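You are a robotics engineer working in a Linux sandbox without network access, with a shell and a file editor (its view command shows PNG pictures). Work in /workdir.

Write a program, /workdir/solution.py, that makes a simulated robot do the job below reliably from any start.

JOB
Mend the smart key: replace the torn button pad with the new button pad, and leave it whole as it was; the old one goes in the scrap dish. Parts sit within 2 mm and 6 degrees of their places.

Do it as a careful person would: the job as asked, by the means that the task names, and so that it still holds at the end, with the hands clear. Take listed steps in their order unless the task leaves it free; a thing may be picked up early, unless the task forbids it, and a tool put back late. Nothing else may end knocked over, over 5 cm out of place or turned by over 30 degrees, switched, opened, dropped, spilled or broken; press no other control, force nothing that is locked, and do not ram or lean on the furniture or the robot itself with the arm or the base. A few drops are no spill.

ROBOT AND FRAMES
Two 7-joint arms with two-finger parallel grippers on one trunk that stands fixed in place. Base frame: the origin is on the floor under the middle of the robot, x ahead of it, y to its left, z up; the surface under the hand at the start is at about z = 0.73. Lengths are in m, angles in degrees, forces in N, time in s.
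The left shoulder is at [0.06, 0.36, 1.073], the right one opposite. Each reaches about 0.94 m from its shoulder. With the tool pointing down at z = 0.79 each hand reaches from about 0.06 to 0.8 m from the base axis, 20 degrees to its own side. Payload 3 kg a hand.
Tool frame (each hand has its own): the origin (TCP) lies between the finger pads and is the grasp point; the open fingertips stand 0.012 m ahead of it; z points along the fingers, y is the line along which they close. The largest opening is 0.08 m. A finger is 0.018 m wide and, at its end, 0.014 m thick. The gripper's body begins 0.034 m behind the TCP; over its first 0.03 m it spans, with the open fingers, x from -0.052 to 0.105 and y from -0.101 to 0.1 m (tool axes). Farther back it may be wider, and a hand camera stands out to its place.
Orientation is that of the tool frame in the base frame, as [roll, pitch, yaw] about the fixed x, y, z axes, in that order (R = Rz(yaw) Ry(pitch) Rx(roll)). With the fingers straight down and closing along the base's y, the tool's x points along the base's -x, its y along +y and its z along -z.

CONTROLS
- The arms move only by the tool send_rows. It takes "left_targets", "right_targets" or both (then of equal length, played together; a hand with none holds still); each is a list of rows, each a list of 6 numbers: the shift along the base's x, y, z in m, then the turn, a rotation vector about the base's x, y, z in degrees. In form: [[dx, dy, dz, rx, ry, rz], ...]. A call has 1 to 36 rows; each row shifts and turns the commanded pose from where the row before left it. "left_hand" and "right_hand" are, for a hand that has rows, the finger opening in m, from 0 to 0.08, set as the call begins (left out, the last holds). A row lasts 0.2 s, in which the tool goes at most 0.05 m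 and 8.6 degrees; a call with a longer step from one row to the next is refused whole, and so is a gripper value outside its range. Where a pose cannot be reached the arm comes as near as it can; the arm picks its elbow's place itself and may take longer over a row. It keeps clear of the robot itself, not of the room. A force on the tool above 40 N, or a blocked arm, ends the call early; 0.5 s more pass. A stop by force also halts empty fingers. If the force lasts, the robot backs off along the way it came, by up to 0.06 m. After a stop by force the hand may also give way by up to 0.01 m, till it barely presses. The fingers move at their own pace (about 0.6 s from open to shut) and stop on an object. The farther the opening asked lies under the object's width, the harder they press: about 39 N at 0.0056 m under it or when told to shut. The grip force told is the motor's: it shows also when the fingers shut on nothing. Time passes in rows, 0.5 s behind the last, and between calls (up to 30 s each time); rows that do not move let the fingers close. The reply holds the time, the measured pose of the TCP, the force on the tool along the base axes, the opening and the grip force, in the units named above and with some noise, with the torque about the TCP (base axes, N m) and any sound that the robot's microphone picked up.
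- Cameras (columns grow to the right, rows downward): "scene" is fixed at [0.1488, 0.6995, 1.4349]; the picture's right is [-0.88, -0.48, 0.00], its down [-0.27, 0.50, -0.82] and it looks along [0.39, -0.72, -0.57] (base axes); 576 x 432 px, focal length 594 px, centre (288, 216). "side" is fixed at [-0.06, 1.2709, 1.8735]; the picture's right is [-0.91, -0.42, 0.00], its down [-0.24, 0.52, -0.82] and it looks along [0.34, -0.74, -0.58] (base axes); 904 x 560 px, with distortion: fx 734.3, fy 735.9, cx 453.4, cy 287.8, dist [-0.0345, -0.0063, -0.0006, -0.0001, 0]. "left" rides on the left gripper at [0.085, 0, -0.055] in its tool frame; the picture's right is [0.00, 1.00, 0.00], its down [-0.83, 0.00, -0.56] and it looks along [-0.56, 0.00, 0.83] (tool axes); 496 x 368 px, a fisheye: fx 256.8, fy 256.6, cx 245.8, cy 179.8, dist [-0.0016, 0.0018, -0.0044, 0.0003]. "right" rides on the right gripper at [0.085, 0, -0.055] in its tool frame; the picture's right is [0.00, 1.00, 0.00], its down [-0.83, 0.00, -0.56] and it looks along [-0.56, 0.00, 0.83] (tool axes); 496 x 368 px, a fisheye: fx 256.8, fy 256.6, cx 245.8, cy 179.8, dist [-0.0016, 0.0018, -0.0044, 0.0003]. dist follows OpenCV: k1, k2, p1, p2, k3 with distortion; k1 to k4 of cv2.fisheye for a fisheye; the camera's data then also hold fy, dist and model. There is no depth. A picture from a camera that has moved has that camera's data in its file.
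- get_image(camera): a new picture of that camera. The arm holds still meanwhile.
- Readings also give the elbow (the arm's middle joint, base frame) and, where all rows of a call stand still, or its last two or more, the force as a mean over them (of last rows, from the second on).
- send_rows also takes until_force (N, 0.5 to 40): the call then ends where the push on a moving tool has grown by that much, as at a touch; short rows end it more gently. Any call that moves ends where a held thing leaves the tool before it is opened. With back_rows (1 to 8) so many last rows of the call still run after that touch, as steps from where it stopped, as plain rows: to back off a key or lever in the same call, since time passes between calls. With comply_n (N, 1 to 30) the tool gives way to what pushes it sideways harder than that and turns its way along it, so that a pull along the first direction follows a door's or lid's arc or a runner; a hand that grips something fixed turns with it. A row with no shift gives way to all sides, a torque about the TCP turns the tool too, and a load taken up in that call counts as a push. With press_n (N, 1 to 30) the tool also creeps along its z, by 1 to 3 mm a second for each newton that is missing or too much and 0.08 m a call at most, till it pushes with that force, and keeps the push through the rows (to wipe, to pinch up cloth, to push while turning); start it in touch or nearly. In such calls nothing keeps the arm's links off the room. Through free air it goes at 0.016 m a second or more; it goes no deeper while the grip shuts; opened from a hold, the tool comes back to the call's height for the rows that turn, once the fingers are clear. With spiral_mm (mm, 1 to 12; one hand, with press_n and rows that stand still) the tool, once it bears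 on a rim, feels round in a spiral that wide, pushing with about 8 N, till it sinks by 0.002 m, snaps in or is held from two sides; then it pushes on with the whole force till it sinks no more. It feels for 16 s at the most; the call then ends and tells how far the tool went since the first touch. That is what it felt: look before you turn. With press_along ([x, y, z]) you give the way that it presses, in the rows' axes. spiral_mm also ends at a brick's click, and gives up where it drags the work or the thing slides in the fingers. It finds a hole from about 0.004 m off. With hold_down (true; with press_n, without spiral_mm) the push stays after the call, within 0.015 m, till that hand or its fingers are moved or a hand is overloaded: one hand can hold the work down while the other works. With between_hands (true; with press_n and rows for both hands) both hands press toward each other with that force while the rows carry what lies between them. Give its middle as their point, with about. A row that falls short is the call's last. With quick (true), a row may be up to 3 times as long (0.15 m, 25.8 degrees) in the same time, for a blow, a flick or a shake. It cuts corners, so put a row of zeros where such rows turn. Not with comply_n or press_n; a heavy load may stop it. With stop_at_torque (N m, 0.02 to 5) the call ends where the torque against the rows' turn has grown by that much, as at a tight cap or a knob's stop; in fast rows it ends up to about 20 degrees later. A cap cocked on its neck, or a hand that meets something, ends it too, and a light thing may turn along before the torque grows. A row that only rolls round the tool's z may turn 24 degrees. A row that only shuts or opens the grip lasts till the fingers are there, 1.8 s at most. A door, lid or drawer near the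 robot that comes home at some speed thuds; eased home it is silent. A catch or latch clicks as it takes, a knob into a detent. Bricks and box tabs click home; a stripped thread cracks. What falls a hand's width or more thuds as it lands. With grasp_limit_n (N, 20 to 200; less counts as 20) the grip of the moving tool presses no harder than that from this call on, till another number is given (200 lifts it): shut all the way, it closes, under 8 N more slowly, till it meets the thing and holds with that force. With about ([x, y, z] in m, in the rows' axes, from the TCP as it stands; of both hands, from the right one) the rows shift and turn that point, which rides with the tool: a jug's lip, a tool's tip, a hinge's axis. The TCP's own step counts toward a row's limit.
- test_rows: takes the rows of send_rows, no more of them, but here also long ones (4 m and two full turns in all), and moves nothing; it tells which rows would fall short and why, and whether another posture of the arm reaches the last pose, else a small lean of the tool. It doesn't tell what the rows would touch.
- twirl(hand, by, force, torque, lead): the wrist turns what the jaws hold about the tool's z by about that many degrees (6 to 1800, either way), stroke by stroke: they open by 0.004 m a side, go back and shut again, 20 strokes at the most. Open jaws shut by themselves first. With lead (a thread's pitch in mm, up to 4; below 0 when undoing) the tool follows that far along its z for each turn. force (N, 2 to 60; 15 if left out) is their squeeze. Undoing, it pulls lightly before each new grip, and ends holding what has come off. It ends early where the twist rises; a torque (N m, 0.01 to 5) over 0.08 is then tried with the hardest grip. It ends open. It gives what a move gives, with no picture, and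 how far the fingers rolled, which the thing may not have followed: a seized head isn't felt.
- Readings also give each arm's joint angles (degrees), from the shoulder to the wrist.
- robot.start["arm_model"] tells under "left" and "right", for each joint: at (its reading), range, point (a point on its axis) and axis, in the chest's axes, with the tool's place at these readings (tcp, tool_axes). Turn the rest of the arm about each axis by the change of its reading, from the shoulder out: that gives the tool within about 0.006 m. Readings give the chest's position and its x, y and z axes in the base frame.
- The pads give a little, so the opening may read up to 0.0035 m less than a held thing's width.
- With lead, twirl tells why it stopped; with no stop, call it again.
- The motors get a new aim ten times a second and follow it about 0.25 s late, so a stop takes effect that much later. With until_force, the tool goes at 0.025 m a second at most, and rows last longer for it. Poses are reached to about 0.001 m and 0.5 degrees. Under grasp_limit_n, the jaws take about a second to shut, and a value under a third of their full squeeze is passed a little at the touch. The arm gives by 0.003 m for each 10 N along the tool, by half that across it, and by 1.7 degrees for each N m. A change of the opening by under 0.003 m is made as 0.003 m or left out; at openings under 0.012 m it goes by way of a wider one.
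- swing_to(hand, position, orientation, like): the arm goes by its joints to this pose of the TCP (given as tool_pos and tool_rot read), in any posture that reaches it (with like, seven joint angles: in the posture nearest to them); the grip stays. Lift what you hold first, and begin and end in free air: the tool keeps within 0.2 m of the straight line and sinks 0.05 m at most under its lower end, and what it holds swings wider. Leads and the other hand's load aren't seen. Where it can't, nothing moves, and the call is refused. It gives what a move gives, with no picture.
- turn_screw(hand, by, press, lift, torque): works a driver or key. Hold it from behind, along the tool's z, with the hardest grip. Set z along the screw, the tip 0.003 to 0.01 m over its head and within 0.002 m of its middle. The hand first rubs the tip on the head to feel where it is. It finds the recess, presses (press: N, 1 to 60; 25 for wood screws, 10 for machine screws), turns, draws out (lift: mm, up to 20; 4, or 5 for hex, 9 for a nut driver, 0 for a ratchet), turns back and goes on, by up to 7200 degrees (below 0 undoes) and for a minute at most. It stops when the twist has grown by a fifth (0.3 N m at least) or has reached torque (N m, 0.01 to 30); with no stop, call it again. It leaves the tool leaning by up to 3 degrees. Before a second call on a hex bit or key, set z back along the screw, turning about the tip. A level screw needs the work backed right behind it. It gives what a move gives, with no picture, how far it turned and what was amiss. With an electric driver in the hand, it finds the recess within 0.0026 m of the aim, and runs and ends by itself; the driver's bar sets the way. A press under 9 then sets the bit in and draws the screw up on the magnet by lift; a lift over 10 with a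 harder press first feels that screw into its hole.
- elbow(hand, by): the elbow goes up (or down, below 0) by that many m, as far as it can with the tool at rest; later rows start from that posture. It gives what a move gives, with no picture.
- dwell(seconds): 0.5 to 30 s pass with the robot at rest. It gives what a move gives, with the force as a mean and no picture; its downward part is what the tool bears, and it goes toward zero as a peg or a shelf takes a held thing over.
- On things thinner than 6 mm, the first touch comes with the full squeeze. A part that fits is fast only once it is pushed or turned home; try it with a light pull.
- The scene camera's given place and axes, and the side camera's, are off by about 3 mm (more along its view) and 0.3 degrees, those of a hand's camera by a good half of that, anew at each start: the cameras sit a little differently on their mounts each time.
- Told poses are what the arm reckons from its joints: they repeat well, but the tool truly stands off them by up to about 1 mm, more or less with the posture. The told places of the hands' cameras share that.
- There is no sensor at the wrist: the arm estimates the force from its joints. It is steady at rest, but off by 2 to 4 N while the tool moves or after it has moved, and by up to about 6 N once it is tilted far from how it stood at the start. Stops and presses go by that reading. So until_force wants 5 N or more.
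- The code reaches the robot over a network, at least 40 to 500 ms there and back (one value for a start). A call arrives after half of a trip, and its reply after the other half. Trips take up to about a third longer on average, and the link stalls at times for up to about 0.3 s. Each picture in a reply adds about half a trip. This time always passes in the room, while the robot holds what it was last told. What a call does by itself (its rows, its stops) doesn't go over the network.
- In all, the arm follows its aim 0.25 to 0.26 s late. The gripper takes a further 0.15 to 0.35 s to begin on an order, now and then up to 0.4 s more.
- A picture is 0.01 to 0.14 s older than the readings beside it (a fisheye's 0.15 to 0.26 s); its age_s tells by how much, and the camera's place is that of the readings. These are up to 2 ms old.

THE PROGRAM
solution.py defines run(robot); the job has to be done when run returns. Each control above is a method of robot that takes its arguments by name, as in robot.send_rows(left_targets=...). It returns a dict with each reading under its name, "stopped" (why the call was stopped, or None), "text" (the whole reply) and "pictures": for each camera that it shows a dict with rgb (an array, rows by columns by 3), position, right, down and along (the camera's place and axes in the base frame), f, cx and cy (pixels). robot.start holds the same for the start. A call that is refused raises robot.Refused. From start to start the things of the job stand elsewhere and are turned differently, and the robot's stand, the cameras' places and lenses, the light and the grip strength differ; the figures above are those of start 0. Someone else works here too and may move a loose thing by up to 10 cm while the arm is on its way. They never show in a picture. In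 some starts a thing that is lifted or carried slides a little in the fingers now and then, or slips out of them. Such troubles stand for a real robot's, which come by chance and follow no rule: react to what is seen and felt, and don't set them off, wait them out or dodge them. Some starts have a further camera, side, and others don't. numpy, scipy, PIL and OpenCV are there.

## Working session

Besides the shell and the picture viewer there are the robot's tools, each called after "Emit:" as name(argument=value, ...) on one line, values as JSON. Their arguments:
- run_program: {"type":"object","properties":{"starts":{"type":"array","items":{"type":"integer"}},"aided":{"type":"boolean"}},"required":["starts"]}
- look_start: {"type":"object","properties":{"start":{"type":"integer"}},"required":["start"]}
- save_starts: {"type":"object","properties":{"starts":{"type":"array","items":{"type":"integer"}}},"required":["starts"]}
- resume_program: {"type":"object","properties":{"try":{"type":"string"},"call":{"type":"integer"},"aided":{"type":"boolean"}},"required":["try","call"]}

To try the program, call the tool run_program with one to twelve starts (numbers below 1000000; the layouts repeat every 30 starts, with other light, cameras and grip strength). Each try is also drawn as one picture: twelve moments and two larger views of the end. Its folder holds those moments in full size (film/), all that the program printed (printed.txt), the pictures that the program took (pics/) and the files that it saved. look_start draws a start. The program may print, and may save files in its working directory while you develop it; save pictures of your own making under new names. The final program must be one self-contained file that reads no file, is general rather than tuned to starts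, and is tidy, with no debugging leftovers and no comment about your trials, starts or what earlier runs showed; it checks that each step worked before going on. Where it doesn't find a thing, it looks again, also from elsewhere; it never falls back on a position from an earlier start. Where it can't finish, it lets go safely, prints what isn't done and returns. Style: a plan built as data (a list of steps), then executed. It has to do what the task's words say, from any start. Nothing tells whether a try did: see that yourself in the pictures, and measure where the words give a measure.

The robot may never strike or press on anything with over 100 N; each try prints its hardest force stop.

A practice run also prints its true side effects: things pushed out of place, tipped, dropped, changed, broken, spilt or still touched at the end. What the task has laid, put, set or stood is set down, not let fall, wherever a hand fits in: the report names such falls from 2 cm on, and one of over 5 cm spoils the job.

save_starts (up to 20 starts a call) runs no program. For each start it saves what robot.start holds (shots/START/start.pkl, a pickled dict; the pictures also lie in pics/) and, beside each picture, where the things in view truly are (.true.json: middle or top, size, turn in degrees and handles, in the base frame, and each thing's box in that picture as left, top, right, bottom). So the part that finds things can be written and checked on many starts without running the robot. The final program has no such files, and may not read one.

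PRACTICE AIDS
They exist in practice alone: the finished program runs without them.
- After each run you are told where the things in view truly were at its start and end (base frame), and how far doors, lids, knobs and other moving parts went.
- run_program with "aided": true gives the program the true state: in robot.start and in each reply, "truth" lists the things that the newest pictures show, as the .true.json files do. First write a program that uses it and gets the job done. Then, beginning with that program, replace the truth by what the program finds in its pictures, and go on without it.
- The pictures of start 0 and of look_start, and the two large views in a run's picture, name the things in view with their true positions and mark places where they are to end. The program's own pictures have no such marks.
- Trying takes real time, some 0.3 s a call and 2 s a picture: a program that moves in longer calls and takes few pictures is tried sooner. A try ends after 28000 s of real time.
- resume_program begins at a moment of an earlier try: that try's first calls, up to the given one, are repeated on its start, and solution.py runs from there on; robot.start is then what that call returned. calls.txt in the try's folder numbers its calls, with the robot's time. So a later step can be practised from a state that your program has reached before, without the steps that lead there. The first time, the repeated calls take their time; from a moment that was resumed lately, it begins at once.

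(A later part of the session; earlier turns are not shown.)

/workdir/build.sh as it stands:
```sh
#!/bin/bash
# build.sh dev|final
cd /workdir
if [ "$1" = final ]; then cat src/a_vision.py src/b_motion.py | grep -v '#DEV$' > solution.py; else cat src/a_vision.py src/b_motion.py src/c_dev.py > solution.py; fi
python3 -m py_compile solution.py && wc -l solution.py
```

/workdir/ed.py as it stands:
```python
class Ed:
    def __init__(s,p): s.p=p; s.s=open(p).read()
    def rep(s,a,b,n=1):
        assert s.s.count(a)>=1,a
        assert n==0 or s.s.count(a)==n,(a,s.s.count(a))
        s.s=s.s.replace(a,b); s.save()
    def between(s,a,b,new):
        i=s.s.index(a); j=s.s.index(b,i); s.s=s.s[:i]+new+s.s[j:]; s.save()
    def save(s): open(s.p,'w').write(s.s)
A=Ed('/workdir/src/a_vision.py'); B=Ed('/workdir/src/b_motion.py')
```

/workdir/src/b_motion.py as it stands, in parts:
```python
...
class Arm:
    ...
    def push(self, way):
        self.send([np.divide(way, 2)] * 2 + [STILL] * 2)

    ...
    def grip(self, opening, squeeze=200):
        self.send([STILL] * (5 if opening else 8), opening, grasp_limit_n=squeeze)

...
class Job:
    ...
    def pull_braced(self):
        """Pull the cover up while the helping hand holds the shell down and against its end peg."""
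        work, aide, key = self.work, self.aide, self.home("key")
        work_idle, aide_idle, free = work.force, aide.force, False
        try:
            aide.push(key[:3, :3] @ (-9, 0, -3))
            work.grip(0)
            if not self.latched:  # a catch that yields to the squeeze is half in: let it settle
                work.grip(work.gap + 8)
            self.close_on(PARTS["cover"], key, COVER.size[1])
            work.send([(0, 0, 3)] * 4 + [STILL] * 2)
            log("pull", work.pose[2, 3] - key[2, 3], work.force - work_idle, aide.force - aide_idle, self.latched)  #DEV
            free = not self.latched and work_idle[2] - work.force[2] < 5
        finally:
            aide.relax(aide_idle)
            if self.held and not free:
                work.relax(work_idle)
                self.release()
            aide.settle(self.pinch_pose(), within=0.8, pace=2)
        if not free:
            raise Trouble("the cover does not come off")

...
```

Emit:
resume_program(try="050_start63", call=98)

```text
start 63: the program ran to its end; ended at 202 s after 4 calls; force stops 0; side effects: sk shell is still touched; sk cover is still touched; picture: runs/060_start63/film.png
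truly, at the start (base frame, m): new button pad middle [0.326, 0.05, 0.747], turned -119.0 degrees; smart key cover middle [0.465, 0.09, 0.763], turned -90.0 degrees; scrap top [0.592, 0.126, 0.734], turned 142.0 degrees; polishing cloth middle [0.507, 0.453, 0.755], its own corners [[0.464, 0.428, 0.748], [0.518, 0.355, 0.733], [0.56, 0.451, 0.733], [0.444, 0.566, 0.733]], 22% lying open; smart key shell middle [0.465, 0.097, 0.757], turned -90.0 degrees; open plastic bag middle [0.8, -0.095, 0.789]; scrap dish middle [0.592, 0.126, 0.74], turned 142.0 degrees; smart key leaflet middle [0.805, 0.279, 0.863], turned -91.0 degrees; small plastic bag middle [0.808, -0.202, 0.744]; small plastic bag middle [0.813, -0.285, 0.744]; pad rest middle [0.326, 0.05, 0.738], turned -119.0 degrees
truly, at the end (base frame, m): new button pad middle [0.326, 0.05, 0.747], turned -119.0 degrees; cell carrier middle [0.465, 0.089, 0.763], turned -90.0 degrees; large coin cell middle [0.465, 0.075, 0.765], turned -90.0 degrees; smart key cover middle [0.465, 0.089, 0.775], turned -90.0 degrees; scrap top [0.592, 0.126, 0.734], turned 142.0 degrees; smart key shell middle [0.465, 0.096, 0.757], turned -90.0 degrees; scrap dish middle [0.592, 0.126, 0.74], turned 142.0 degrees; pad rest middle [0.326, 0.05, 0.738], turned -119.0 degrees; polishing cloth middle [0.507, 0.453, 0.755], its own corners [[0.464, 0.428, 0.748], [0.518, 0.355, 0.733], [0.56, 0.451, 0.733], [0.444, 0.566, 0.733]], 22% lying open; smart key leaflet middle [0.805, 0.279, 0.863], turned -91.0 degrees; open plastic bag middle [0.8, -0.095, 0.789]
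start [0.4646, 0.0997, 0.7749] [2.4, 0.7, 0.7] [0.02, 0.26, 0.12] 0.0416 [-2.4, 14.0, 7.3] pop 
open [0.4643, 0.099, 0.7748] [1.8, 0.2, 0.7] [0.05, 0.2, 0.08] 0.0497 [-2.2, 13.9, 7.2] snap 
up [0.4643, 0.099, 0.7748] [1.8, 0.2, 0.7] [0.05, 0.2, 0.08] 0.0497 [-2.2, 14.0, 7.3] None 
firm [0.4643, 0.099, 0.7757] [2.1, -0.6, 0.7] [0.0, 0.14, 0.07] 0.0416 [-2.0, 13.8, 7.3] None 
pull [0.4642, 0.0989, 0.7876] [2.3, -0.2, -0.5] [0.05, 0.31, 0.11] 0.0416 [-2.9, 13.2, 7.5] pop
```

```bash
cd /workdir && python3 - <<'E'
exec(open('/workdir/ed.py').read())
B.rep('''            aide.push(key[:3, :3] @ (-9, 0, -3))
''','''            aide.push(key[:3, :3] @ (-9, 0, -3))
            work.grip(0)
            if not self.latched:  # a catch that yields to the squeeze is half in: let it settle
                work.grip(work.gap + 8)
''')
E
./build.sh dev; cp src/a_vision.py old_a_vision_v7.py; cp src/b_motion.py old_b_motion_v7.py
```

```text
1205 solution.py
```

Emit:
run_program(starts=[63,67,71,75,76,77,78,79,80,81], aided=true)

```text
start 63: the program ran to its end; ended at 523 s after 275 calls; force stops 0; side effects: none; picture: runs/061_start63/film.png
truly, at the start (base frame, m): new button pad middle [0.326, 0.05, 0.747], turned -119.0 degrees; smart key cover middle [0.465, 0.09, 0.763], turned -90.0 degrees; scrap top [0.592, 0.126, 0.734], turned 142.0 degrees; polishing cloth middle [0.507, 0.453, 0.755], its own corners [[0.464, 0.428, 0.748], [0.518, 0.355, 0.733], [0.56, 0.451, 0.733], [0.444, 0.566, 0.733]], 22% lying open; smart key shell middle [0.465, 0.097, 0.757], turned -90.0 degrees; open plastic bag middle [0.8, -0.095, 0.789]; scrap dish middle [0.592, 0.126, 0.74], turned 142.0 degrees; smart key leaflet middle [0.805, 0.279, 0.863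], turned -91.0 degrees; small plastic bag middle [0.808, -0.202, 0.744]; small plastic bag middle [0.813, -0.285, 0.744]; pad rest middle [0.326, 0.05, 0.738], turned -119.0 degrees
truly, at the end (base frame, m): new button pad middle [0.464, 0.09, 0.755], turned -90.0 degrees; smart key cover middle [0.464, 0.09, 0.763], turned -90.0 degrees; torn button pad middle [0.59, 0.128, 0.737], turned 143.0 degrees; scrap top [0.592, 0.126, 0.734], turned 142.0 degrees; smart key shell middle [0.464, 0.096, 0.757], turned -90.0 degrees; scrap dish middle [0.592, 0.126, 0.74], turned 142.0 degrees; pad rest middle [0.326, 0.05, 0.738], turned -119.0 degrees; polishing cloth middle [0.507, 0.453, 0.755], its own corners [[0.464, 0.428, 0.748], [0.518, 0.355, 0.733], [0.56, 0.451, 0.733], [0.444, 0.566, 0.733]], 22% lying open; care kit case middle [0.45, 0.745, 0.744], turned -90.0 degrees; smart key leaflet middle [0.805, 0.279, 0.863], turned -91.0 degrees; open plastic bag middle [0.8, -0.095, 0.789]
The key is mended.

start 67: the program ran to its end; ended at 613 s after 347 calls; force stops 0; side effects: none; picture: runs/061_start67/film.png
truly, at the start (base frame, m): new button pad middle [0.516, 0.013, 0.747], turned -80.0 degrees; smart key cover middle [0.615, 0.04, 0.763], turned -90.0 degrees; scrap top [0.74, 0.022, 0.734], turned -76.0 degrees; smart key shell middle [0.615, 0.047, 0.757], turned -90.0 degrees; pad rest middle [0.516, 0.013, 0.738], turned -80.0 degrees; polishing cloth middle [0.657, 0.403, 0.755], its own corners [[0.614, 0.378, 0.748], [0.668, 0.305, 0.733], [0.71, 0.402, 0.733], [0.594, 0.516, 0.733]], 22% lying open
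truly, at the end (base frame, m): new button pad middle [0.614, 0.04, 0.755], turned -90.0 degrees; smart key cover middle [0.614, 0.04, 0.763], turned -90.0 degrees; torn button pad middle [0.739, 0.022, 0.737], turned -167.0 degrees; scrap top [0.74, 0.023, 0.734], turned -76.0 degrees; smart key shell middle [0.614, 0.046, 0.757], turned -90.0 degrees; pad rest middle [0.516, 0.013, 0.738], turned -80.0 degrees; scrap dish middle [0.74, 0.023, 0.74], turned -76.0 degrees; care kit case middle [0.6, 0.695, 0.744], turned -90.0 degrees; smart key leaflet middle [0.958, 0.148, 0.863], turned -92.0 degrees; polishing cloth middle [0.657, 0.403, 0.755], its own corners [[0.614, 0.378, 0.748], [0.668, 0.305, 0.733], [0.71, 0.402, 0.733], [0.594, 0.516, 0.733]], 22% lying open; open plastic bag middle [0.95, -0.145, 0.789]
pull the cover off: the cover does not come off
lay the board and the carrier with its cell on the mat: stopped in row 5 (right hand): the held thing left the tool; the commanded pose is now the measured one
The key is mended.

start 71: the program ran to its end; ended at 410 s after 268 calls; force stops 0; side effects: none; picture: runs/061_start71/film.png
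truly, at the start (base frame, m): new button pad middle [0.465, -0.032, 0.747], turned -115.0 degrees; smart key cover middle [0.565, -0.01, 0.763], turned -90.0 degrees; scrap top [0.71, -0.002, 0.734], turned -71.0 degrees; polishing cloth middle [0.607, 0.353, 0.755], its own corners [[0.564, 0.328, 0.748], [0.618, 0.255, 0.733], [0.66, 0.351, 0.733], [0.544, 0.466, 0.733]], 22% lying open; pad rest middle [0.465, -0.032, 0.738], turned -115.0 degrees; smart key shell middle [0.565, -0.003, 0.757], turned -90.0 degrees; smart key leaflet middle [0.909, 0.171, 0.863], turned -92.0 degrees; scrap dish middle [0.71, -0.002, 0.74], turned -71.0 degrees
truly, at the end (base frame, m): new button pad middle [0.564, -0.01, 0.755], turned -90.0 degrees; smart key cover middle [0.564, -0.01, 0.763], turned -90.0 degrees; torn button pad middle [0.71, -0.002, 0.737], turned -161.0 degrees; scrap top [0.711, -0.002, 0.734], turned -71.0 degrees; smart key shell middle [0.564, -0.004, 0.757], turned -90.0 degrees; pad rest middle [0.465, -0.032, 0.738], turned -115.0 degrees; scrap dish middle [0.711, -0.002, 0.74], turned -71.0 degrees; care kit case middle [0.55, 0.645, 0.744], turned -90.0 degrees; polishing cloth middle [0.607, 0.353, 0.755], its own corners [[0.564, 0.328, 0.748], [0.618, 0.255, 0.733], [0.66, 0.351, 0.733], [0.544, 0.466, 0.733]], 22% lying open; smart key leaflet middle [0.909, 0.171, 0.863], turned -92.0 degrees; open plastic bag middle [0.9, -0.195, 0.789]
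The key is mended.

start 75: the program ran to its end; ended at 467 s after 256 calls; force stops 0; side effects: none; picture: runs/061_start75/film.png
truly, at the start (base frame, m): new button pad middle [0.414, -0.096, 0.747], turned -112.0 degrees; smart key cover middle [0.565, -0.06, 0.763], turned -90.0 degrees; scrap top [0.676, -0.125, 0.734], turned 71.0 degrees; polishing cloth middle [0.607, 0.303, 0.755], its own corners [[0.564, 0.278, 0.748], [0.618, 0.205, 0.733], [0.66, 0.302, 0.733], [0.544, 0.416, 0.733]], 22% lying open; smart key shell middle [0.565, -0.053, 0.757], turned -90.0 degrees; scrap dish middle [0.676, -0.125, 0.74], turned 71.0 degrees; pad rest middle [0.414, -0.096, 0.738], turned -112.0 degrees; open plastic bag middle [0.9, -0.245, 0.789]; smart key leaflet middle [0.899, 0.048, 0.863], turned -90.0 degrees
truly, at the end (base frame, m): new button pad middle [0.565, -0.06, 0.755], turned -90.0 degrees; smart key cover middle [0.565, -0.06, 0.763], turned -91.0 degrees; torn button pad middle [0.676, -0.124, 0.737], turned 161.0 degrees; scrap top [0.676, -0.125, 0.734], turned 71.0 degrees; smart key shell middle [0.565, -0.054, 0.757], turned -90.0 degrees; scrap dish middle [0.676, -0.125, 0.74], turned 71.0 degrees; pad rest middle [0.414, -0.096, 0.738], turned -112.0 degrees; care kit case middle [0.55, 0.595, 0.744], turned -90.0 degrees; smart key leaflet middle [0.899, 0.048, 0.863], turned -90.0 degrees; polishing cloth middle [0.607, 0.303, 0.755], its own corners [[0.564, 0.278, 0.748], [0.618, 0.205, 0.733], [0.66, 0.302, 0.733], [0.544, 0.416, 0.733]], 22% lying open; open plastic bag middle [0.9, -0.245, 0.789]
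The key is mended.

start 76: the program ran to its end; ended at 408 s after 260 calls; force stops 0; side effects: none; picture: runs/061_start76/film.png
truly, at the start (base frame, m): new button pad middle [0.453, 0.067, 0.747], turned -110.0 degrees; smart key cover middle [0.565, 0.04, 0.763], turned -90.0 degrees; scrap top [0.725, 0.05, 0.734], turned -78.0 degrees; polishing cloth middle [0.607, 0.403, 0.755], its own corners [[0.564, 0.378, 0.748], [0.618, 0.305, 0.733], [0.66, 0.402, 0.733], [0.544, 0.516, 0.733]], 22% lying open; smart key shell middle [0.565, 0.047, 0.757], turned -90.0 degrees; pad rest middle [0.453, 0.067, 0.738], turned -110.0 degrees; scrap dish middle [0.725, 0.05, 0.74], turned -78.0 degrees; smart key leaflet middle [0.892, 0.156, 0.863], turned -90.0 degrees; open plastic bag middle [0.9, -0.145, 0.789]; small plastic bag middle [0.908, -0.251, 0.744]
truly, at the end (base frame, m): new button pad middle [0.566, 0.04, 0.755], turned -89.0 degrees; smart key cover middle [0.565, 0.04, 0.763], turned -89.0 degrees; torn button pad middle [0.726, 0.049, 0.737], turned -168.0 degrees; scrap top [0.726, 0.05, 0.734], turned -78.0 degrees; smart key shell middle [0.565, 0.047, 0.757], turned -90.0 degrees; pad rest middle [0.453, 0.066, 0.738], turned -110.0 degrees; scrap dish middle [0.726, 0.05, 0.74], turned -78.0 degrees; care kit case middle [0.55, 0.695, 0.744], turned -90.0 degrees; smart key leaflet middle [0.892, 0.156, 0.863], turned -90.0 degrees; polishing cloth middle [0.607, 0.403, 0.755], its own corners [[0.564, 0.378, 0.748], [0.618, 0.305, 0.733], [0.66, 0.402, 0.733], [0.544, 0.516, 0.733]], 22% lying open; open plastic bag middle [0.9, -0.145, 0.789]
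The key is mended.

start 77: the program ran to its end; ended at 459 s after 268 calls; force stops 0; side effects: none; picture: runs/061_start77/film.png
truly, at the start (base frame, m): new button pad middle [0.313, -0.009, 0.747], turned -57.0 degrees; smart key cover middle [0.465, -0.01, 0.763], turned -90.0 degrees; scrap top [0.6, 0.017, 0.734], turned 144.0 degrees; polishing cloth middle [0.507, 0.353, 0.755], its own corners [[0.464, 0.328, 0.748], [0.518, 0.255, 0.733], [0.56, 0.351, 0.733], [0.444, 0.466, 0.733]], 22% lying open; open plastic bag middle [0.8, -0.195, 0.789]; smart key leaflet middle [0.803, 0.097, 0.863], turned -89.0 degrees; small plastic bag middle [0.808, -0.302, 0.744]; small plastic bag middle [0.813, -0.385, 0.744]; scrap dish middle [0.6, 0.017, 0.74], turned 144.0 degrees; smart key shell middle [0.465, -0.003, 0.757], turned -90.0 degrees; yellow screwdriver middle [0.795, -0.508, 0.75], turned 92.0 degrees
truly, at the end (base frame, m): new button pad middle [0.464, -0.01, 0.755], turned -90.0 degrees; smart key cover middle [0.464, -0.01, 0.763], turned -90.0 degrees; torn button pad middle [0.6, 0.017, 0.737], turned 144.0 degrees; scrap top [0.6, 0.017, 0.734], turned 144.0 degrees; smart key shell middle [0.464, -0.003, 0.757], turned -90.0 degrees; scrap dish middle [0.6, 0.017, 0.74], turned 144.0 degrees; pad rest middle [0.313, -0.009, 0.738], turned -57.0 degrees; care kit case middle [0.45, 0.645, 0.744], turned -90.0 degrees; polishing cloth middle [0.507, 0.353, 0.755], its own corners [[0.464, 0.328, 0.748], [0.518, 0.255, 0.733], [0.56, 0.351, 0.733], [0.444, 0.466, 0.733]], 22% lying open; smart key leaflet middle [0.803, 0.097, 0.863], turned -89.0 degrees; open plastic bag middle [0.8, -0.195, 0.789]
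The key is mended.

start 78: the program ran to its end; ended at 428 s after 262 calls; force stops 0; side effects: none; picture: runs/061_start78/film.png
truly, at the start (base frame, m): new button pad middle [0.47, -0.031, 0.747], turned -77.0 degrees; smart key cover middle [0.565, -0.06, 0.763], turned -90.0 degrees; scrap top [0.707, -0.069, 0.734], turned -127.0 degrees; smart key shell middle [0.565, -0.053, 0.757], turned -90.0 degrees; scrap dish middle [0.707, -0.069, 0.74], turned -127.0 degrees; polishing cloth middle [0.607, 0.303, 0.755], its own corners [[0.564, 0.278, 0.748], [0.618, 0.205, 0.733], [0.66, 0.301, 0.733], [0.544, 0.416, 0.733]], 22% lying open; pad rest middle [0.47, -0.031, 0.738], turned -77.0 degrees; open plastic bag middle [0.9, -0.245, 0.789]; small plastic bag middle [0.908, -0.352, 0.744]; small plastic bag middle [0.913, -0.435, 0.744]
truly, at the end (base frame, m): new button pad middle [0.566, -0.061, 0.755], turned -89.0 degrees; smart key cover middle [0.565, -0.061, 0.763], turned -90.0 degrees; torn button pad middle [0.707, -0.07, 0.737], turned 143.0 degrees; scrap top [0.707, -0.069, 0.734], turned -127.0 degrees; smart key shell middle [0.565, -0.054, 0.757], turned -90.0 degrees; pad rest middle [0.47, -0.031, 0.738], turned -77.0 degrees; scrap dish middle [0.707, -0.069, 0.74], turned -127.0 degrees; care kit case middle [0.55, 0.595, 0.744], turned -90.0 degrees; polishing cloth middle [0.607, 0.303, 0.755], its own corners [[0.564, 0.278, 0.748], [0.618, 0.205, 0.733], [0.66, 0.301, 0.733], [0.544, 0.416, 0.733]], 22% lying open; smart key leaflet middle [0.898, 0.13, 0.863], turned -92.0 degrees; open plastic bag middle [0.9, -0.245, 0.789]
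The key is mended.

start 79: the program ran to its end; ended at 423 s after 263 calls; force stops 0; side effects: none; picture: runs/061_start79/film.png
truly, at the start (base frame, m): new button pad middle [0.503, 0.011, 0.747], turned -102.0 degrees; smart key cover middle [0.615, -0.01, 0.763], turned -90.0 degrees; scrap top [0.714, -0.034, 0.734], turned 148.0 degrees; polishing cloth middle [0.657, 0.353, 0.755], its own corners [[0.614, 0.328, 0.748], [0.668, 0.255, 0.733], [0.71, 0.352, 0.733], [0.594, 0.466, 0.733]], 22% lying open; smart key shell middle [0.615, -0.003, 0.757], turned -90.0 degrees; pad rest middle [0.503, 0.011, 0.738], turned -102.0 degrees; scrap dish middle [0.714, -0.034, 0.74], turned 148.0 degrees; open plastic bag middle [0.95, -0.195, 0.789]; smart key leaflet middle [0.959, 0.105, 0.863], turned -90.0 degrees
truly, at the end (base frame, m): new button pad middle [0.615, -0.009, 0.755], turned -90.0 degrees; smart key cover middle [0.614, -0.01, 0.763], turned -90.0 degrees; torn button pad middle [0.714, -0.033, 0.737], turned 148.0 degrees; scrap top [0.715, -0.034, 0.734], turned 148.0 degrees; smart key shell middle [0.614, -0.003, 0.757], turned -90.0 degrees; pad rest middle [0.504, 0.011, 0.738], turned -102.0 degrees; scrap dish middle [0.715, -0.034, 0.74], turned 148.0 degrees; care kit case middle [0.6, 0.645, 0.744], turned -90.0 degrees; smart key leaflet middle [0.959, 0.105, 0.863], turned -90.0 degrees; polishing cloth middle [0.657, 0.353, 0.755], its own corners [[0.614, 0.328, 0.748], [0.668, 0.255, 0.733], [0.71, 0.352, 0.733], [0.594, 0.466, 0.733]], 22% lying open; open plastic bag middle [0.95, -0.195, 0.789]
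The key is mended.

start 80: the program ran to its end; ended at 466 s after 272 calls; force stops 0; side effects: none; picture: runs/061_start80/film.png
truly, at the start (base frame, m): new button pad middle [0.371, 0.05, 0.747], turned -58.0 degrees; smart key cover middle [0.515, 0.04, 0.763], turned -90.0 degrees; scrap top [0.603, 0.055, 0.734], turned -94.0 degrees; polishing cloth middle [0.557, 0.403, 0.755], its own corners [[0.514, 0.378, 0.748], [0.568, 0.305, 0.733], [0.61, 0.402, 0.733], [0.494, 0.516, 0.733]], 22% lying open; smart key shell middle [0.515, 0.047, 0.757], turned -90.0 degrees; scrap dish middle [0.603, 0.055, 0.74], turned -94.0 degrees; pad rest middle [0.371, 0.05, 0.738], turned -58.0 degrees; open plastic bag middle [0.85, -0.145, 0.789]; smart key leaflet middle [0.849, 0.187, 0.863], turned -94.0 degrees; small plastic bag middle [0.858, -0.251, 0.744]
truly, at the end (base frame, m): new button pad middle [0.514, 0.04, 0.755], turned -90.0 degrees; smart key cover middle [0.514, 0.04, 0.763], turned -89.0 degrees; torn button pad middle [0.603, 0.055, 0.737], turned 176.0 degrees; scrap top [0.603, 0.056, 0.734], turned -94.0 degrees; smart key shell middle [0.514, 0.047, 0.757], turned -90.0 degrees; scrap dish middle [0.603, 0.056, 0.74], turned -94.0 degrees; pad rest middle [0.371, 0.05, 0.738], turned -58.0 degrees; polishing cloth middle [0.557, 0.403, 0.755], its own corners [[0.514, 0.378, 0.748], [0.568, 0.305, 0.733], [0.61, 0.402, 0.733], [0.494, 0.516, 0.733]], 22% lying open; care kit case middle [0.5, 0.695, 0.744], turned -90.0 degrees; smart key leaflet middle [0.849, 0.187, 0.863], turned -94.0 degrees; open plastic bag middle [0.85, -0.145, 0.789]
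The key is mended.

start 81: the program ran to its end; ended at 402 s after 256 calls; force stops 0; side effects: none; picture: runs/061_start81/film.png
truly, at the start (base frame, m): new button pad middle [0.402, 0.036, 0.747], turned -88.0 degrees; smart key cover middle [0.515, -0.01, 0.763], turned -90.0 degrees; scrap top [0.602, 0.014, 0.734], turned 107.0 degrees; polishing cloth middle [0.557, 0.353, 0.755], its own corners [[0.514, 0.328, 0.748], [0.568, 0.255, 0.733], [0.61, 0.351, 0.733], [0.494, 0.466, 0.733]], 22% lying open; smart key shell middle [0.515, -0.003, 0.757], turned -90.0 degrees; smart key leaflet middle [0.858, 0.184, 0.863], turned -88.0 degrees; scrap dish middle [0.602, 0.014, 0.74], turned 107.0 degrees; pad rest middle [0.402, 0.036, 0.738], turned -88.0 degrees; open plastic bag middle [0.85, -0.195, 0.789]; small plastic bag middle [0.858, -0.302, 0.744]
truly, at the end (base frame, m): new button pad middle [0.515, -0.011, 0.755], turned -90.0 degrees; smart key cover middle [0.515, -0.011, 0.763], turned -90.0 degrees; torn button pad middle [0.602, 0.014, 0.737], turned -163.0 degrees; scrap top [0.603, 0.015, 0.734], turned 107.0 degrees; smart key shell middle [0.515, -0.004, 0.757], turned -90.0 degrees; scrap dish middle [0.603, 0.015, 0.74], turned 107.0 degrees; pad rest middle [0.402, 0.036, 0.738], turned -88.0 degrees; care kit case middle [0.5, 0.645, 0.744], turned -90.0 degrees; polishing cloth middle [0.557, 0.353, 0.755], its own corners [[0.514, 0.328, 0.748], [0.568, 0.255, 0.733], [0.61, 0.351, 0.733], [0.494, 0.466, 0.733]], 22% lying open; smart key leaflet middle [0.858, 0.184, 0.863], turned -88.0 degrees; open plastic bag middle [0.85, -0.195, 0.789]
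The key is mended.
```

```bash
cd /workdir && cat build.sh && ./build.sh final && wc solution.py && python3 -m py_compile solution.py && grep -nE 'log\(|spy|#DEV|truth|open\(|pickle' solution.py; awk 'length>110' solution.py | head
```

```text
#!/bin/bash
# build.sh dev|final
cd /workdir
if [ "$1" = final ]; then cat src/a_vision.py src/b_motion.py | grep -v '#DEV$' > solution.py; else cat src/a_vision.py src/b_motion.py src/c_dev.py > solution.py; fi
python3 -m py_compile solution.py && wc -l solution.py
1130 solution.py
 1130  6534 52850 solution.py
110:    tint: tuple  # bounds of log(red / green) and of log(blue / green) on the top face
235:    logs = np.log(rgb + 4)
263:    gx, gy = (cv2.Sobel(np.log(flat + 30), -1, i, 1 - i, scale=1 / 8) for i in (1, 0))
502:MAT_HUE = 0.31  # log(blue / red) of the mat, over that of the table
```

```bash
cd /workdir && sed -n 1,520p solution.py
```

```text
"""Mend the smart key: swap its torn button pad for the new one and close it again.

Lengths are in mm and angles in degrees. A pose is a 4 x 4 matrix in the base frame. The frame of
a part has its origin in the middle of its top face, x along it toward the key's loop and z up.
"""
from contextlib import suppress
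from dataclasses import dataclass, replace
from itertools import chain, product

import cv2
import numpy as np
from numpy.linalg import inv, norm
from scipy.ndimage import gaussian_filter1d
from scipy.spatial.transform import Rotation


# ------------------------------------------------------------------------------------------ poses

def shift(x=0.0, y=0.0, z=0.0):
    pose = np.eye(4)
    pose[:3, 3] = x, y, z
    return pose


def turn(x=0.0, y=0.0, z=0.0):
    pose = np.eye(4)
    pose[:3, :3] = Rotation.from_rotvec([x, y, z], degrees=True).as_matrix()
    return pose


def offset(six):
    return shift(*six[:3]) @ turn(*six[3:])


def as_six(pose):
    return np.r_[pose[:3, 3], Rotation.from_matrix(pose[:3, :3]).as_rotvec(degrees=True)]


def apply(pose, points):
    return points @ pose[:3, :3].T + pose[:3, 3]


def heading(pose):
    return np.degrees(np.arctan2(pose[1, 0], pose[0, 0]))


def tilt(pose):
    return np.degrees(np.arccos(np.clip(pose[2, 2], -1, 1)))


def wrap(angle, period=360):
    return (angle + period / 2) % period - period / 2


def level(pose, z=None):
    """The pose laid flat, at height z if one is given."""
    return shift(pose[0, 3], pose[1, 3], pose[2, 3] if z is None else z) @ turn(z=heading(pose))


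def unit(vectors):
    return vectors / (norm(vectors, axis=-1, keepdims=True) + 1e-9)


DOWN = turn(y=180)  # the tool over a part: fingers across it, camera behind it
MOUNT = shift(85, 0, -55) @ turn(y=-34.27) @ turn(z=90)  # a hand's camera in its tool frame


# ----------------------------------------------------------------------------------------- shapes

LIGHTER, DARKER, ANY = (1, 1, 1), (-1, -1, -1), (0, 0, 0)  # steps of colour across an edge
LESS_RED, LESS_GREEN, LESS_BLUE, GREENER = (-1, 1, 0), (1, -2, 1), (1, 0, -1), (-1, 2, -1)


def outline(length, width, radius, outward, x=0.0, z=0.0, near=np.nan, far=0.0, pitch=2.5):
    """Edge samples of a rounded rectangle: rows of x, y, far z, near z, direction, colour step.

    `near` and `far` tell how far above z the edge shows on the side that faces the camera and on
    the other; NaN is an edge that cannot be trusted. `outward` is how the colour changes there.
    """
    a, b = length / 2 - radius, width / 2 - radius

    def spread(size):
        count = int(round(size / pitch))
        return (np.arange(count) + 0.5) / max(count, 1)

    quarter = [(a * t, b + radius, 0, 1) for t in spread(a)]
    quarter += [(a + radius, b * t, 1, 0) for t in spread(b)]
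    quarter += [(a + radius * np.cos(t), b + radius * np.sin(t), np.cos(t), np.sin(t))
                for t in spread(radius * np.pi / 2) * np.pi / 2]
    return np.array([(x + i * px, j * py, z + far, z + near, j * ny, -i * nx, 0, *outward)
                     for px, py, nx, ny in quarter for i in (1, -1) for j in (1, -1)])


def finger_edges(gap):
    """Edge samples of the two dark finger pads, in the tool frame."""
    rows = []
    for side in (1, -1):
        for start, end in np.array(FINGER_PAD) + (0, gap / 2, 0):
            start, end = (start, end) if side > 0 else (end * (1, -1, 1), start * (1, -1, 1))
            for x, y, z in np.linspace(start, end, int(norm(end - start))):
                rows.append((x, y, z, z, *unit(end - start), *LIGHTER))
    return np.array(rows)


@dataclass(frozen=True, eq=False)
class Shape:
    name: str
    edges: np.ndarray
    size: tuple  # length, width, height
    tint: tuple  # bounds of log(red / green) and of log(blue / green) on the top face
    period: int = 180  # the turn after which it looks the same
    stance: str = "face up"
    others: tuple = ()  # its shapes in the other stances that a fall may leave it in

    @property
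    def corners(self):
        length, width, height = self.size
        return np.array([*product((-length / 2, length / 2), (-width / 2, width / 2), (0, -height))])


def pad(name, tint, outward, near):
    """The shape of a button pad: its face has three dark dots, its back has none."""
    face = np.vstack([outline(56, 28.1, 4.3, outward, near=near), DOTS])
    back, edge = outline(56, 28.1, 4.3, outward, near=-3.9), outline(55, 4.2, 2, outward, near=-27.5)
    return Shape(name, face, (56, 28, 6.5), tint,
                 others=(Shape(name, back, (56, 28, 4), tint, stance="face down"),
                         Shape(name, edge, (56, 6, 28), tint, stance="on edge")))


FINGER_PAD = (((9.1, 2, 9.2), (9.1, 8, 9.2)), ((9.1, 9.15, 7.7), (9.1, 9.25, -4.1)),
              ((7.1, 7.85, -6.1), (-7.1, 7.85, -6.1)), ((-9.1, 7, -5.35), (-9.1, 2, -5.35)))
NEUTRAL = (-0.2, 0.3, -0.3, 0.2)
DOTS = np.vstack([outline(4.7, 4.7, 2.35, LIGHTER, x=x, near=0, pitch=1.3) for x in (-17, 0, 17)])
HOLES = np.vstack([outline(11, 18, 2.7, DARKER, x=x, z=-7.5, near=0, far=-1.9) for x in (-17, 0, 17)])
WINDOW = outline(19, 19, 0.5, LIGHTER, x=19, near=0)
CONTACT = outline(12.1, 12.1, 6.05, GREENER, x=-14, near=0, pitch=1.5)
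CHIP = outline(16, 16, 0.5, ANY, x=19, z=2.4, near=0, pitch=2)
RIM = np.array([row for row in outline(84, 41.7, 12.1, LIGHTER) if abs(row[0]) > 17])
LOOP = np.vstack([[row for row in outline(40, 26, 4, ANY, x=35, z=-9) if row[0] > 45],
                  outline(5, 13, 2, ANY, x=49, z=-9, near=0, pitch=1.5)])

KEY = Shape("key", outline(84, 41.9, 12.4, ANY), (84, 42, 19), NEUTRAL)
COVER = Shape("cover", outline(84, 41.9, 12.4, ANY, near=-8.6), (84, 42, 16), NEUTRAL)
SHELL = Shape("shell", RIM, (84, 42, 10), (-9, 9, -9, 9))
EMPTY_SHELL = replace(SHELL, name="empty shell", edges=np.vstack([RIM, HOLES]))
CARRIER = Shape("carrier", np.vstack([outline(77, 35.2, 8.7, DARKER, near=-2.1), WINDOW]),
                (77, 35, 2.1), NEUTRAL, 360)
STACK = replace(CARRIER, size=(77, 35, 4))  # the carrier with the board under it
BOARD = Shape("board", np.vstack([outline(77, 35, 8.7, LESS_GREEN, near=-1.7), CONTACT, CHIP]),
              (77, 35, 1.7), (-2, -0.4, -1, -0.15), 360)
OLD_PAD = pad("torn pad", (0.0, 0.35, -0.9, -0.28), ANY, near=np.nan)
NEW_PAD = pad("new pad", (-1.2, -0.18, 0.22, 1.2), LESS_BLUE, near=-3.9)
SQUEEZED_OLD_PAD = replace(OLD_PAD, edges=np.vstack([outline(56, 27.3, 4.3, ANY, near=-3.9), DOTS]))
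SQUEEZED_NEW_PAD = replace(NEW_PAD, edges=np.vstack([outline(56, 27.3, 4.3, LESS_BLUE, near=-3.9), DOTS]))
DISH = Shape("scrap dish", outline(97.3, 67.3, 8, LESS_RED, near=-19.5, pitch=3),
             (100, 70, 20), (0.5, 3, -2, 0.1))


# ----------------------------------------------------------------------------------------- seeing

class View:
    """A picture of a hand's camera, with the state of that hand."""

    def __init__(self, picture, tool, gap, mount):
        self.rgb = picture["rgb"].astype(np.float32)
        self.focal = np.array([picture["f"], picture.get("fy", picture["f"])])
        self.centre = np.array([picture["cx"], picture["cy"]])
        self.lens = np.r_[np.asarray(picture["dist"])[::-1], 1]
        self.tool, self.gap = tool, gap
        self.camera = tool @ mount
        self.eye = self.camera[:3, 3]

    def pixels(self, points):
        local = (points - self.eye) @ self.camera[:3, :3]
        angle = np.arctan2(norm(local[..., :2], axis=-1), local[..., 2])
        radius = angle * np.polyval(self.lens, np.minimum(angle, 1.3) ** 2)
        return self.centre + self.focal * unit(local[..., :2]) * radius[..., None]

    def sample(self, pixels):
        return cv2.remap(self.rgb, pixels.astype(np.float32), None, cv2.INTER_LINEAR,
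                         borderMode=cv2.BORDER_REPLICATE)

    def shows(self, points):
        """Which points are in the picture and not behind the hand."""
        pixels = self.pixels(points)
        shown = np.all((pixels > 4) & (pixels < np.array(self.rgb.shape[1::-1]) - 5), axis=-1)
        shown &= norm(pixels - self.centre, axis=-1) < 255
        eye = apply(inv(self.tool), self.eye)
        rays = apply(inv(self.tool), points) - eye
        for x in (10, 0, -10):
            share = (x - eye[0]) / np.minimum(rays[..., 0], -1e-6)
            side = np.abs(eye[1] + share * rays[..., 1]) - self.gap / 2
            depth = eye[2] + share * rays[..., 2]
            flare = np.maximum(-3 - depth, 0)
            finger = (side > -1.5) & (side < 17 + 1.3 * flare) & (depth < 14)
            shown &= ~((share < 1) & (finger | (depth < -24 - 0.4 * x)))
        return shown

    def flatten(self, plane, half, step):
        """The picture as it falls on the xy-plane of a pose, and which of it can be seen."""
        xs, ys = (step * np.arange(-int(h / step), int(h / step) + 1) for h in half)
        points = apply(plane, np.stack(np.broadcast_arrays(xs, ys[:, None], 0.0), axis=-1))
        return self.sample(self.pixels(points)), self.shows(points)

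    def find_edges(self, edges, pose, reach, on_hand=False):
        """Look for each edge sample within `reach` pixels of where the pose puts it."""
        eye = apply(inv(pose), self.eye)
        near = (eye[1] - edges[:, 1]) * edges[:, 4] > (eye[0] - edges[:, 0]) * edges[:, 5]
        points = np.c_[edges[:, :2], np.where(near, edges[:, 3], edges[:, 2])]
        usable = np.isfinite(points[:, 2])
        if not on_hand:
            usable &= self.shows(apply(pose, np.nan_to_num(points)))
        points, edges = points[usable], edges[usable]
        if not len(points):
            return points, np.zeros((0, 2)), np.zeros((0, 2)), np.zeros(0)
        at = self.pixels(apply(pose, points))
        along = unit(self.pixels(apply(pose, points + 0.1 * edges[:, 4:7])) - at)
        across = along[:, ::-1] * (1, -1)
        steps = np.arange(-reach - 2, reach + 2.1, 0.25)
        line = at[:, None] + steps[:, None] * across[:, None]
        profile = sum(self.sample(line + k * along[:, None]) for k in (-1, 0, 1)) / 3
        slope = 4 * gaussian_filter1d(profile, 2.5, axis=1, order=1)
        strength = norm(slope, axis=2) * (np.einsum("nsc,nc->ns", slope, edges[:, 7:]) >= 0)
        left, mid, right = strength[:, :-2], strength[:, 1:-1], strength[:, 2:]
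        peaks = (mid > left) & (mid >= right) & (np.abs(steps[1:-1]) <= reach)
        merit = peaks * mid / (1 + (steps[1:-1] / reach) ** 2)
        best = np.arange(len(points)), merit.argmax(axis=1)
        fine = (left - right)[best] / np.minimum(2 * (left - 2 * mid + right)[best], -1e-6)
        found = at + across * (steps[1:-1][best[1]] + 0.25 * np.clip(fine, -1, 1))[:, None]
        contrast = (peaks * mid)[best] / (profile.mean(axis=(1, 2)) + 30)
        return points, found, across, contrast ** 2 / (contrast ** 2 + 0.04 ** 2)


def chroma(rgb):
    logs = np.log(rgb + 4)
    return logs[..., 0] - logs[..., 1], logs[..., 2] - logs[..., 1]


def tinted(rgb, tint):
    red, blue = chroma(rgb)
    return (tint[0] < red) & (red < tint[1]) & (tint[2] < blue) & (blue < tint[3])


@dataclass
class Fit:
    pose: np.ndarray
    support: float  # the share of the edges in sight that the picture bears out
    shape: Shape = None


def best_of(fits, count=None):
    """The best supported fit, or so many of the best."""
    ranked = sorted(fits, key=lambda found: -found.support)
    return ranked[:count] if count else (ranked + [Fit(np.eye(4), 0.0)])[0]


def candidates(view, shape, plane, half, swing=180, count=3):
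    """Rough fits of a shape in a plane, within `half` of its origin and `swing` of its heading."""
    step = max(0.7, norm(view.eye - plane[:3, 3]) / view.focal[0])
    border = int(np.hypot(*shape.size[:2]) / 2 / step) + 2
    flat, shown = view.flatten(plane, np.add(half, border * step), step)
    flat = cv2.GaussianBlur(flat, (0, 0), 0.8)
    gx, gy = (cv2.Sobel(np.log(flat + 30), -1, i, 1 - i, scale=1 / 8) for i in (1, 0))
    field = np.dstack([np.sum(gx * gx - gy * gy, axis=2), np.sum(2 * gx * gy, axis=2)])
    field *= (shown / (np.sum(gx * gx + gy * gy, axis=2) + 0.03 ** 2))[..., None]
    colour = np.where(shown, tinted(flat, shape.tint), 0.5).astype(np.float32)
    edges = shape.edges[np.abs(shape.edges[:, 2]) < 5]
    swing = min(swing, shape.period / 2)
    yaws = np.linspace(-swing, swing, 1 + 2 * int(swing * border / 130 + 0.99))
    scores = []
    for yaw in yaws:
        spin = turn(z=yaw)[:2, :2]
        cells = np.round(edges[:, :2] @ spin.T / step).astype(int) + border
        tx, ty = spin @ edges[:, 4:6].T
        stamp = np.zeros((2 * border + 1, 2 * border + 1, 2), np.float32)
        np.add.at(stamp, (cells[:, 1], cells[:, 0]), np.c_[ty * ty - tx * tx, -2 * tx * ty] / len(edges))
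        face = cv2.fillConvexPoly(np.zeros(stamp.shape[:2], np.float32), cv2.convexHull(cells), 1)
        share = cv2.matchTemplate(colour, face / face.sum(), cv2.TM_CCORR)
        scores.append(cv2.matchTemplate(field, stamp, cv2.TM_CCORR) * np.clip(3 * share - 1.2, 0, 1))
    scores, fits = np.array(scores), []
    while len(fits) < count and scores.max() > 0.08:
        k, row, col = np.unravel_index(scores.argmax(), scores.shape)
        x, y = step * (col - scores.shape[2] // 2), step * (row - scores.shape[1] // 2)
        fits.append(Fit(plane @ shift(x, y) @ turn(z=yaws[k]), scores.max(), shape))
        scores[np.abs(wrap(yaws - yaws[k], shape.period)) < 20,
               max(row - 4, 0):row + 5, max(col - 4, 0):col + 5] = 0
    return fits


def fit(view, edges, start, spread, prior=None, on_hand=False):
    """Fit a pose to the edges in a view, beginning at `start`.

    `spread` is how far the six numbers of the pose may be expected to lie from `prior`.
    """
    prior = start if prior is None else prior
    x, stiffness = as_six(inv(prior) @ start), np.power(spread, -2.0)

    def misses(x):
        return np.sum((view.pixels(apply(prior @ offset(x), points)) - found) * across, axis=1)

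    for reach in (5, 4, 3, 2, 1.5, 1.5):
        points, found, across, trust = view.find_edges(edges, prior @ offset(x), reach, on_hand)
        miss, move = misses(x), np.zeros(6)
        slopes = np.transpose([(misses(x + d) - miss) / 0.01 for d in 0.01 * np.eye(6)])
        for _ in range(6):
            weighted = slopes.T * trust / (1 + ((miss + slopes @ move) / (0.35 * reach)) ** 2)
            move = np.linalg.solve(weighted @ slopes + np.diag(stiffness), -weighted @ miss - stiffness * x)
        x = x + move
    agreed = np.sum(trust * (np.abs(misses(x)) < 0.8))
    return Fit(prior @ offset(x), agreed / max(len(trust), 0.5 * np.isfinite(edges[:, 2]).sum()))


def true_mount(picture, gap):
    """Where the camera really sits on the hand, from where it sees the fingers."""
    view, origin = View(picture, np.eye(4), gap, MOUNT), shift(*MOUNT[:3, 3])
    edges = finger_edges(gap)
    edges[:, :4] -= MOUNT[[0, 1, 2, 2], 3]
    best = best_of(fit(view, edges, shift(*start) @ origin, (2, 2, 2, 0.17, 0.17, 0.17), origin, True)
                   for start in product((-4, -2, 0, 2, 4), (-2, 0, 2), (-3, 0, 3)))
    return Fit(origin @ inv(best.pose) @ MOUNT, best.support)


def refine(view, rough, spread):
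    return replace(fit(view, rough.shape.edges, rough.pose, spread), shape=rough.shape)


def detect(view, shape, plane, half, spread, swing=180):
    """The best fit of a shape near a plane; its support is zero if nothing is like it."""
    return best_of(refine(view, rough, spread) for rough in candidates(view, shape, plane, half, swing))


def detect_leaning(view, shape, near):
    """The best fit of a shape at any slant, about the line of sight through a pose."""
    sight, slants = unit(near[:3, 3] - view.eye), (-45, -30, -15, 0, 15, 30, 45)
    planes = [shift(*depth * sight) @ level(near) @ turn(x=roll, y=pitch)
              for depth, roll, pitch in product((-12, 0, 12), slants, slants) if np.hypot(roll, pitch) < 50]
    rough = [found for plane in planes for found in candidates(view, shape, plane, (14, 14), 22, 1)]
    return best_of(refine(view, found, (5, 5, 6, 8, 8, 5)) for found in best_of(rough, 12))


# ----------------------------------------------------------------------------------------- moving

TIP = 12.5  # from the tool's origin to the fingertips
REACH = 780  # how far from its shoulder an upright hand works
STIFFNESS = 2.5  # N for each mm that a blocked hand is sent on
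STILL = np.zeros(3)


class Trouble(Exception):
    """Something did not go as it should."""


class Arm:
    def __init__(self, robot, side, readings):
        self.robot, self.side, self.readings = robot, side, readings
        self.sign = 1 if side == "left" else -1
        self.shoulder = np.array([60.0, 360 * self.sign])
        self.mount = None

    @property
    def pose(self):
        position, angles = (self.readings[f"{self.side}_tool_{what}"] for what in ("pos", "rot"))
        pose = shift(*1000 * np.asarray(position))
        pose[:3, :3] = Rotation.from_euler("xyz", angles, degrees=True).as_matrix()
        return pose

    @property
    def gap(self):
        return 1000 * self.readings[f"{self.side}_finger_gap"]

    @property
    def force(self):
        return np.asarray(self.readings[f"{self.side}_ft_force"])

    def call(self, control, **arguments):
        try:
            reply = control(**arguments)
        except self.robot.Refused as refusal:
            raise Trouble(f"a call was refused: {refusal}") from refusal
        self.readings.update(reply, sounds=f"{self.readings['sounds']} {reply.get('heard') or ''}".strip())
        return reply

    def send(self, rows, opening=None, **options):
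        """Play rows of shifts, with or without turns; tells whether a touch asked for ended them."""
        rows = [np.r_[np.divide(row[:3], 1000), row[3:], STILL][:6].tolist() for row in rows]
        options[f"{self.side}_targets"] = rows
        if opening is not None:
            options[f"{self.side}_hand"] = min(opening, 80) / 1000
        reply = self.call(self.robot.send_rows, **options)
        if reply["stopped"] and not ("until_force" in options and "force" in reply["stopped"]):
            raise Trouble(reply["stopped"])
        return bool(reply["stopped"])

    def rows_to(self, goal, pace):
        way = goal[:3, 3] - self.pose[:3, 3]
        spin = as_six(goal @ inv(self.pose))[3:]
        count = min(35, 1 + int(max(norm(way) / pace, norm(spin) / 7)))
        return [np.r_[way, spin] / count] * count

    def move(self, goal, pace=35, opening=None):
        self.send(self.rows_to(goal, pace) + [STILL], opening)

    def settle(self, goal, within=0.3, pace=12):
        """Move to a pose and correct what is left over."""
        idle = self.force
        self.move(goal, pace)
        for _ in range(4):
            miss = goal[:3, 3] - self.pose[:3, 3]
            if norm(miss * (1, 1, 0.5)) < within and norm(as_six(goal @ inv(self.pose))[3:]) < 0.45:
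                return
            if norm(self.force - idle) > 10:
                self.relax(idle)
                break
            self.move(shift(*-0.25 * miss) @ goal)
        if norm(goal[:3, 3] - self.pose[:3, 3]) > 2:
            raise Trouble(f"the {self.side} hand does not get where it should")

    def rise(self, height, pace=12):
        if height > self.pose[2, 3] + 1:
            self.move(shift(z=height - self.pose[2, 3]) @ self.pose, pace)

    def travel(self, goal, over=0, pace=35, opening=None):
        """Go up to the height `over`, across, and down to the goal."""
        self.rise(max(over, goal[2, 3]), pace)
        above = shift(z=max(self.pose[2, 3] - goal[2, 3], 0)) @ goal
        start, end = (wrap(heading(pose @ DOWN) + 90 * self.sign) for pose in (self.pose, goal))
        if abs(end - start) > 160:
            self.move(shift(*self.pose[:3, 3]) @ turn(z=-90 * self.sign) @ DOWN)
        self.move(above, pace, opening)
        if above[2, 3] > goal[2, 3] + 2:
            self.move(goal, pace)

    def take_posture(self, joints):
        """Swing the arm, in free air, into the posture nearest to these joint angles, if it can."""
        position, angles = (self.readings[f"{self.side}_tool_{what}"] for what in ("pos", "rot"))
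        with suppress(Trouble):
            self.call(self.robot.swing_to, hand=self.side, position=position, orientation=angles, like=joints)

    def feel(self, goal, force=6, pace=1.0):
        """Creep toward a pose; tells whether the hand met something on the way."""
        return self.send(self.rows_to(goal, pace), until_force=force)

    def push(self, way):
        self.send([np.divide(way, 2)] * 2 + [STILL] * 2)

    def relax(self, idle):
        """Give way until the force on the hand is about what it was when idle."""
        for _ in range(6):
            if norm(self.force - idle) > 4:
                self.push(0.7 * (self.force - idle) / STIFFNESS)

    def grip(self, opening, squeeze=200):
        self.send([STILL] * (5 if opening else 8), opening, grasp_limit_n=squeeze)

    def reachable(self, pose):
        """The pose, drawn toward the shoulder if it lies too far out."""
        out = pose[:2, 3] - self.shoulder
        return shift(*-unit(out) * max(norm(out) - REACH, 0)) @ pose

    def picture(self):
        return self.call(self.robot.get_image, camera=self.side)["pictures"][self.side]

    def look(self):
        return View(self.picture(), self.pose, self.gap, self.mount)

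    def calibrate(self):
        """Find the camera's true place on the hand, moving on while the fingers are hard to see."""
        for _ in range(4):
            found = true_mount(self.picture(), self.gap)
            if found.support > 0.8:
                self.mount = found.pose
                return
            self.move(shift(-25, 0, 10) @ self.pose, opening=70)
        raise Trouble(f"the {self.side} camera does not show the fingers")


# ---------------------------------------------------------------------------------------- the job

@dataclass(frozen=True, eq=False)
class Part:
    shape: Shape
    in_hand: Shape
    seat: float  # its top over the shell's rim when it is home
    entry: float  # how far over home it stands when it has missed its seat
    play: float  # how far over home it may stand when it has found it
    bite: tuple  # how far below its top the fingertips go: at least, and where there is room
    slack: float  # how much wider than the part the fingers open
    squeeze: float = 200


PARTS = {
    "key": Part(KEY, COVER, 8.8, 4.5, 1.0, (6, 13), 10),
    "cover": Part(COVER, COVER, 8.8, 7.0, 2.5, (6, 13), 10),
    "stack": Part(STACK, STACK, 0.5, 3.5, 1.2, (1.5, 6.5), 5),
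    "carrier": Part(CARRIER, CARRIER, 0.5, 2.0, 1.0, (0.9, 2), 5),
    "board": Part(BOARD, BOARD, -1.6, 3.3, 1.6, (0.7, 3), 5),
    "torn pad": Part(OLD_PAD, SQUEEZED_OLD_PAD, -3.3, 2.6, 1.2, (2, 3.5), 7, 20),
    "new pad": Part(NEW_PAD, SQUEEZED_NEW_PAD, -3.3, 2.6, 1.2, (2, 3.5), 7, 20),
}
TABLE = 730
KEY_TOP = 41  # over the table
MAT_HUE = 0.31  # log(blue / red) of the mat, over that of the table
LOOKOUTS = ((400, -40), (490, 40), (400, 150), (400, -200), (560, -100), (300, 0))
AHEADS = (50, 42, 56)  # how far ahead of a part the hand stands for a first, second and third look
NUDGES = ((0, 0), (0, 0), (0.9, 0), (-0.9, 0), (0, 0.9), (0, -0.9), (1.8, 0), (-1.8, 0),
          (1, 1), (-1, -1), (1, -1), (-1, 1))
LYING = (5, 5, 3, 2, 2, 5)  # how far a part may lie from where it was thought to
STANDING = (5, 5, 1, 0.5, 0.5, 5)  # the same for what stands on the table
SEEN, SURE = 0.6, 0.78  # the support from which a fit counts, and from which it ends a search
LANE = 115  # from the shell's middle along the key to where a part is clear of the holder
LEAN = 15  # how far the hand may lean with its fingers on the table
MEETING = shift(430, 0, 930)  # where the hands pass a part
PULLING = [-10, 35, 40, 120, 5, 25, -70]  # postures in which the arms leave room for each other
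PINCHING = [30, 20, -5, 120, 60, 40, -115]
TRIES = 8


def squared(pose):
    """The pose laid flat and turned by right angles to point away from the robot."""
    return level(pose) @ turn(z=wrap(heading(pose), 90) - heading(pose))
```

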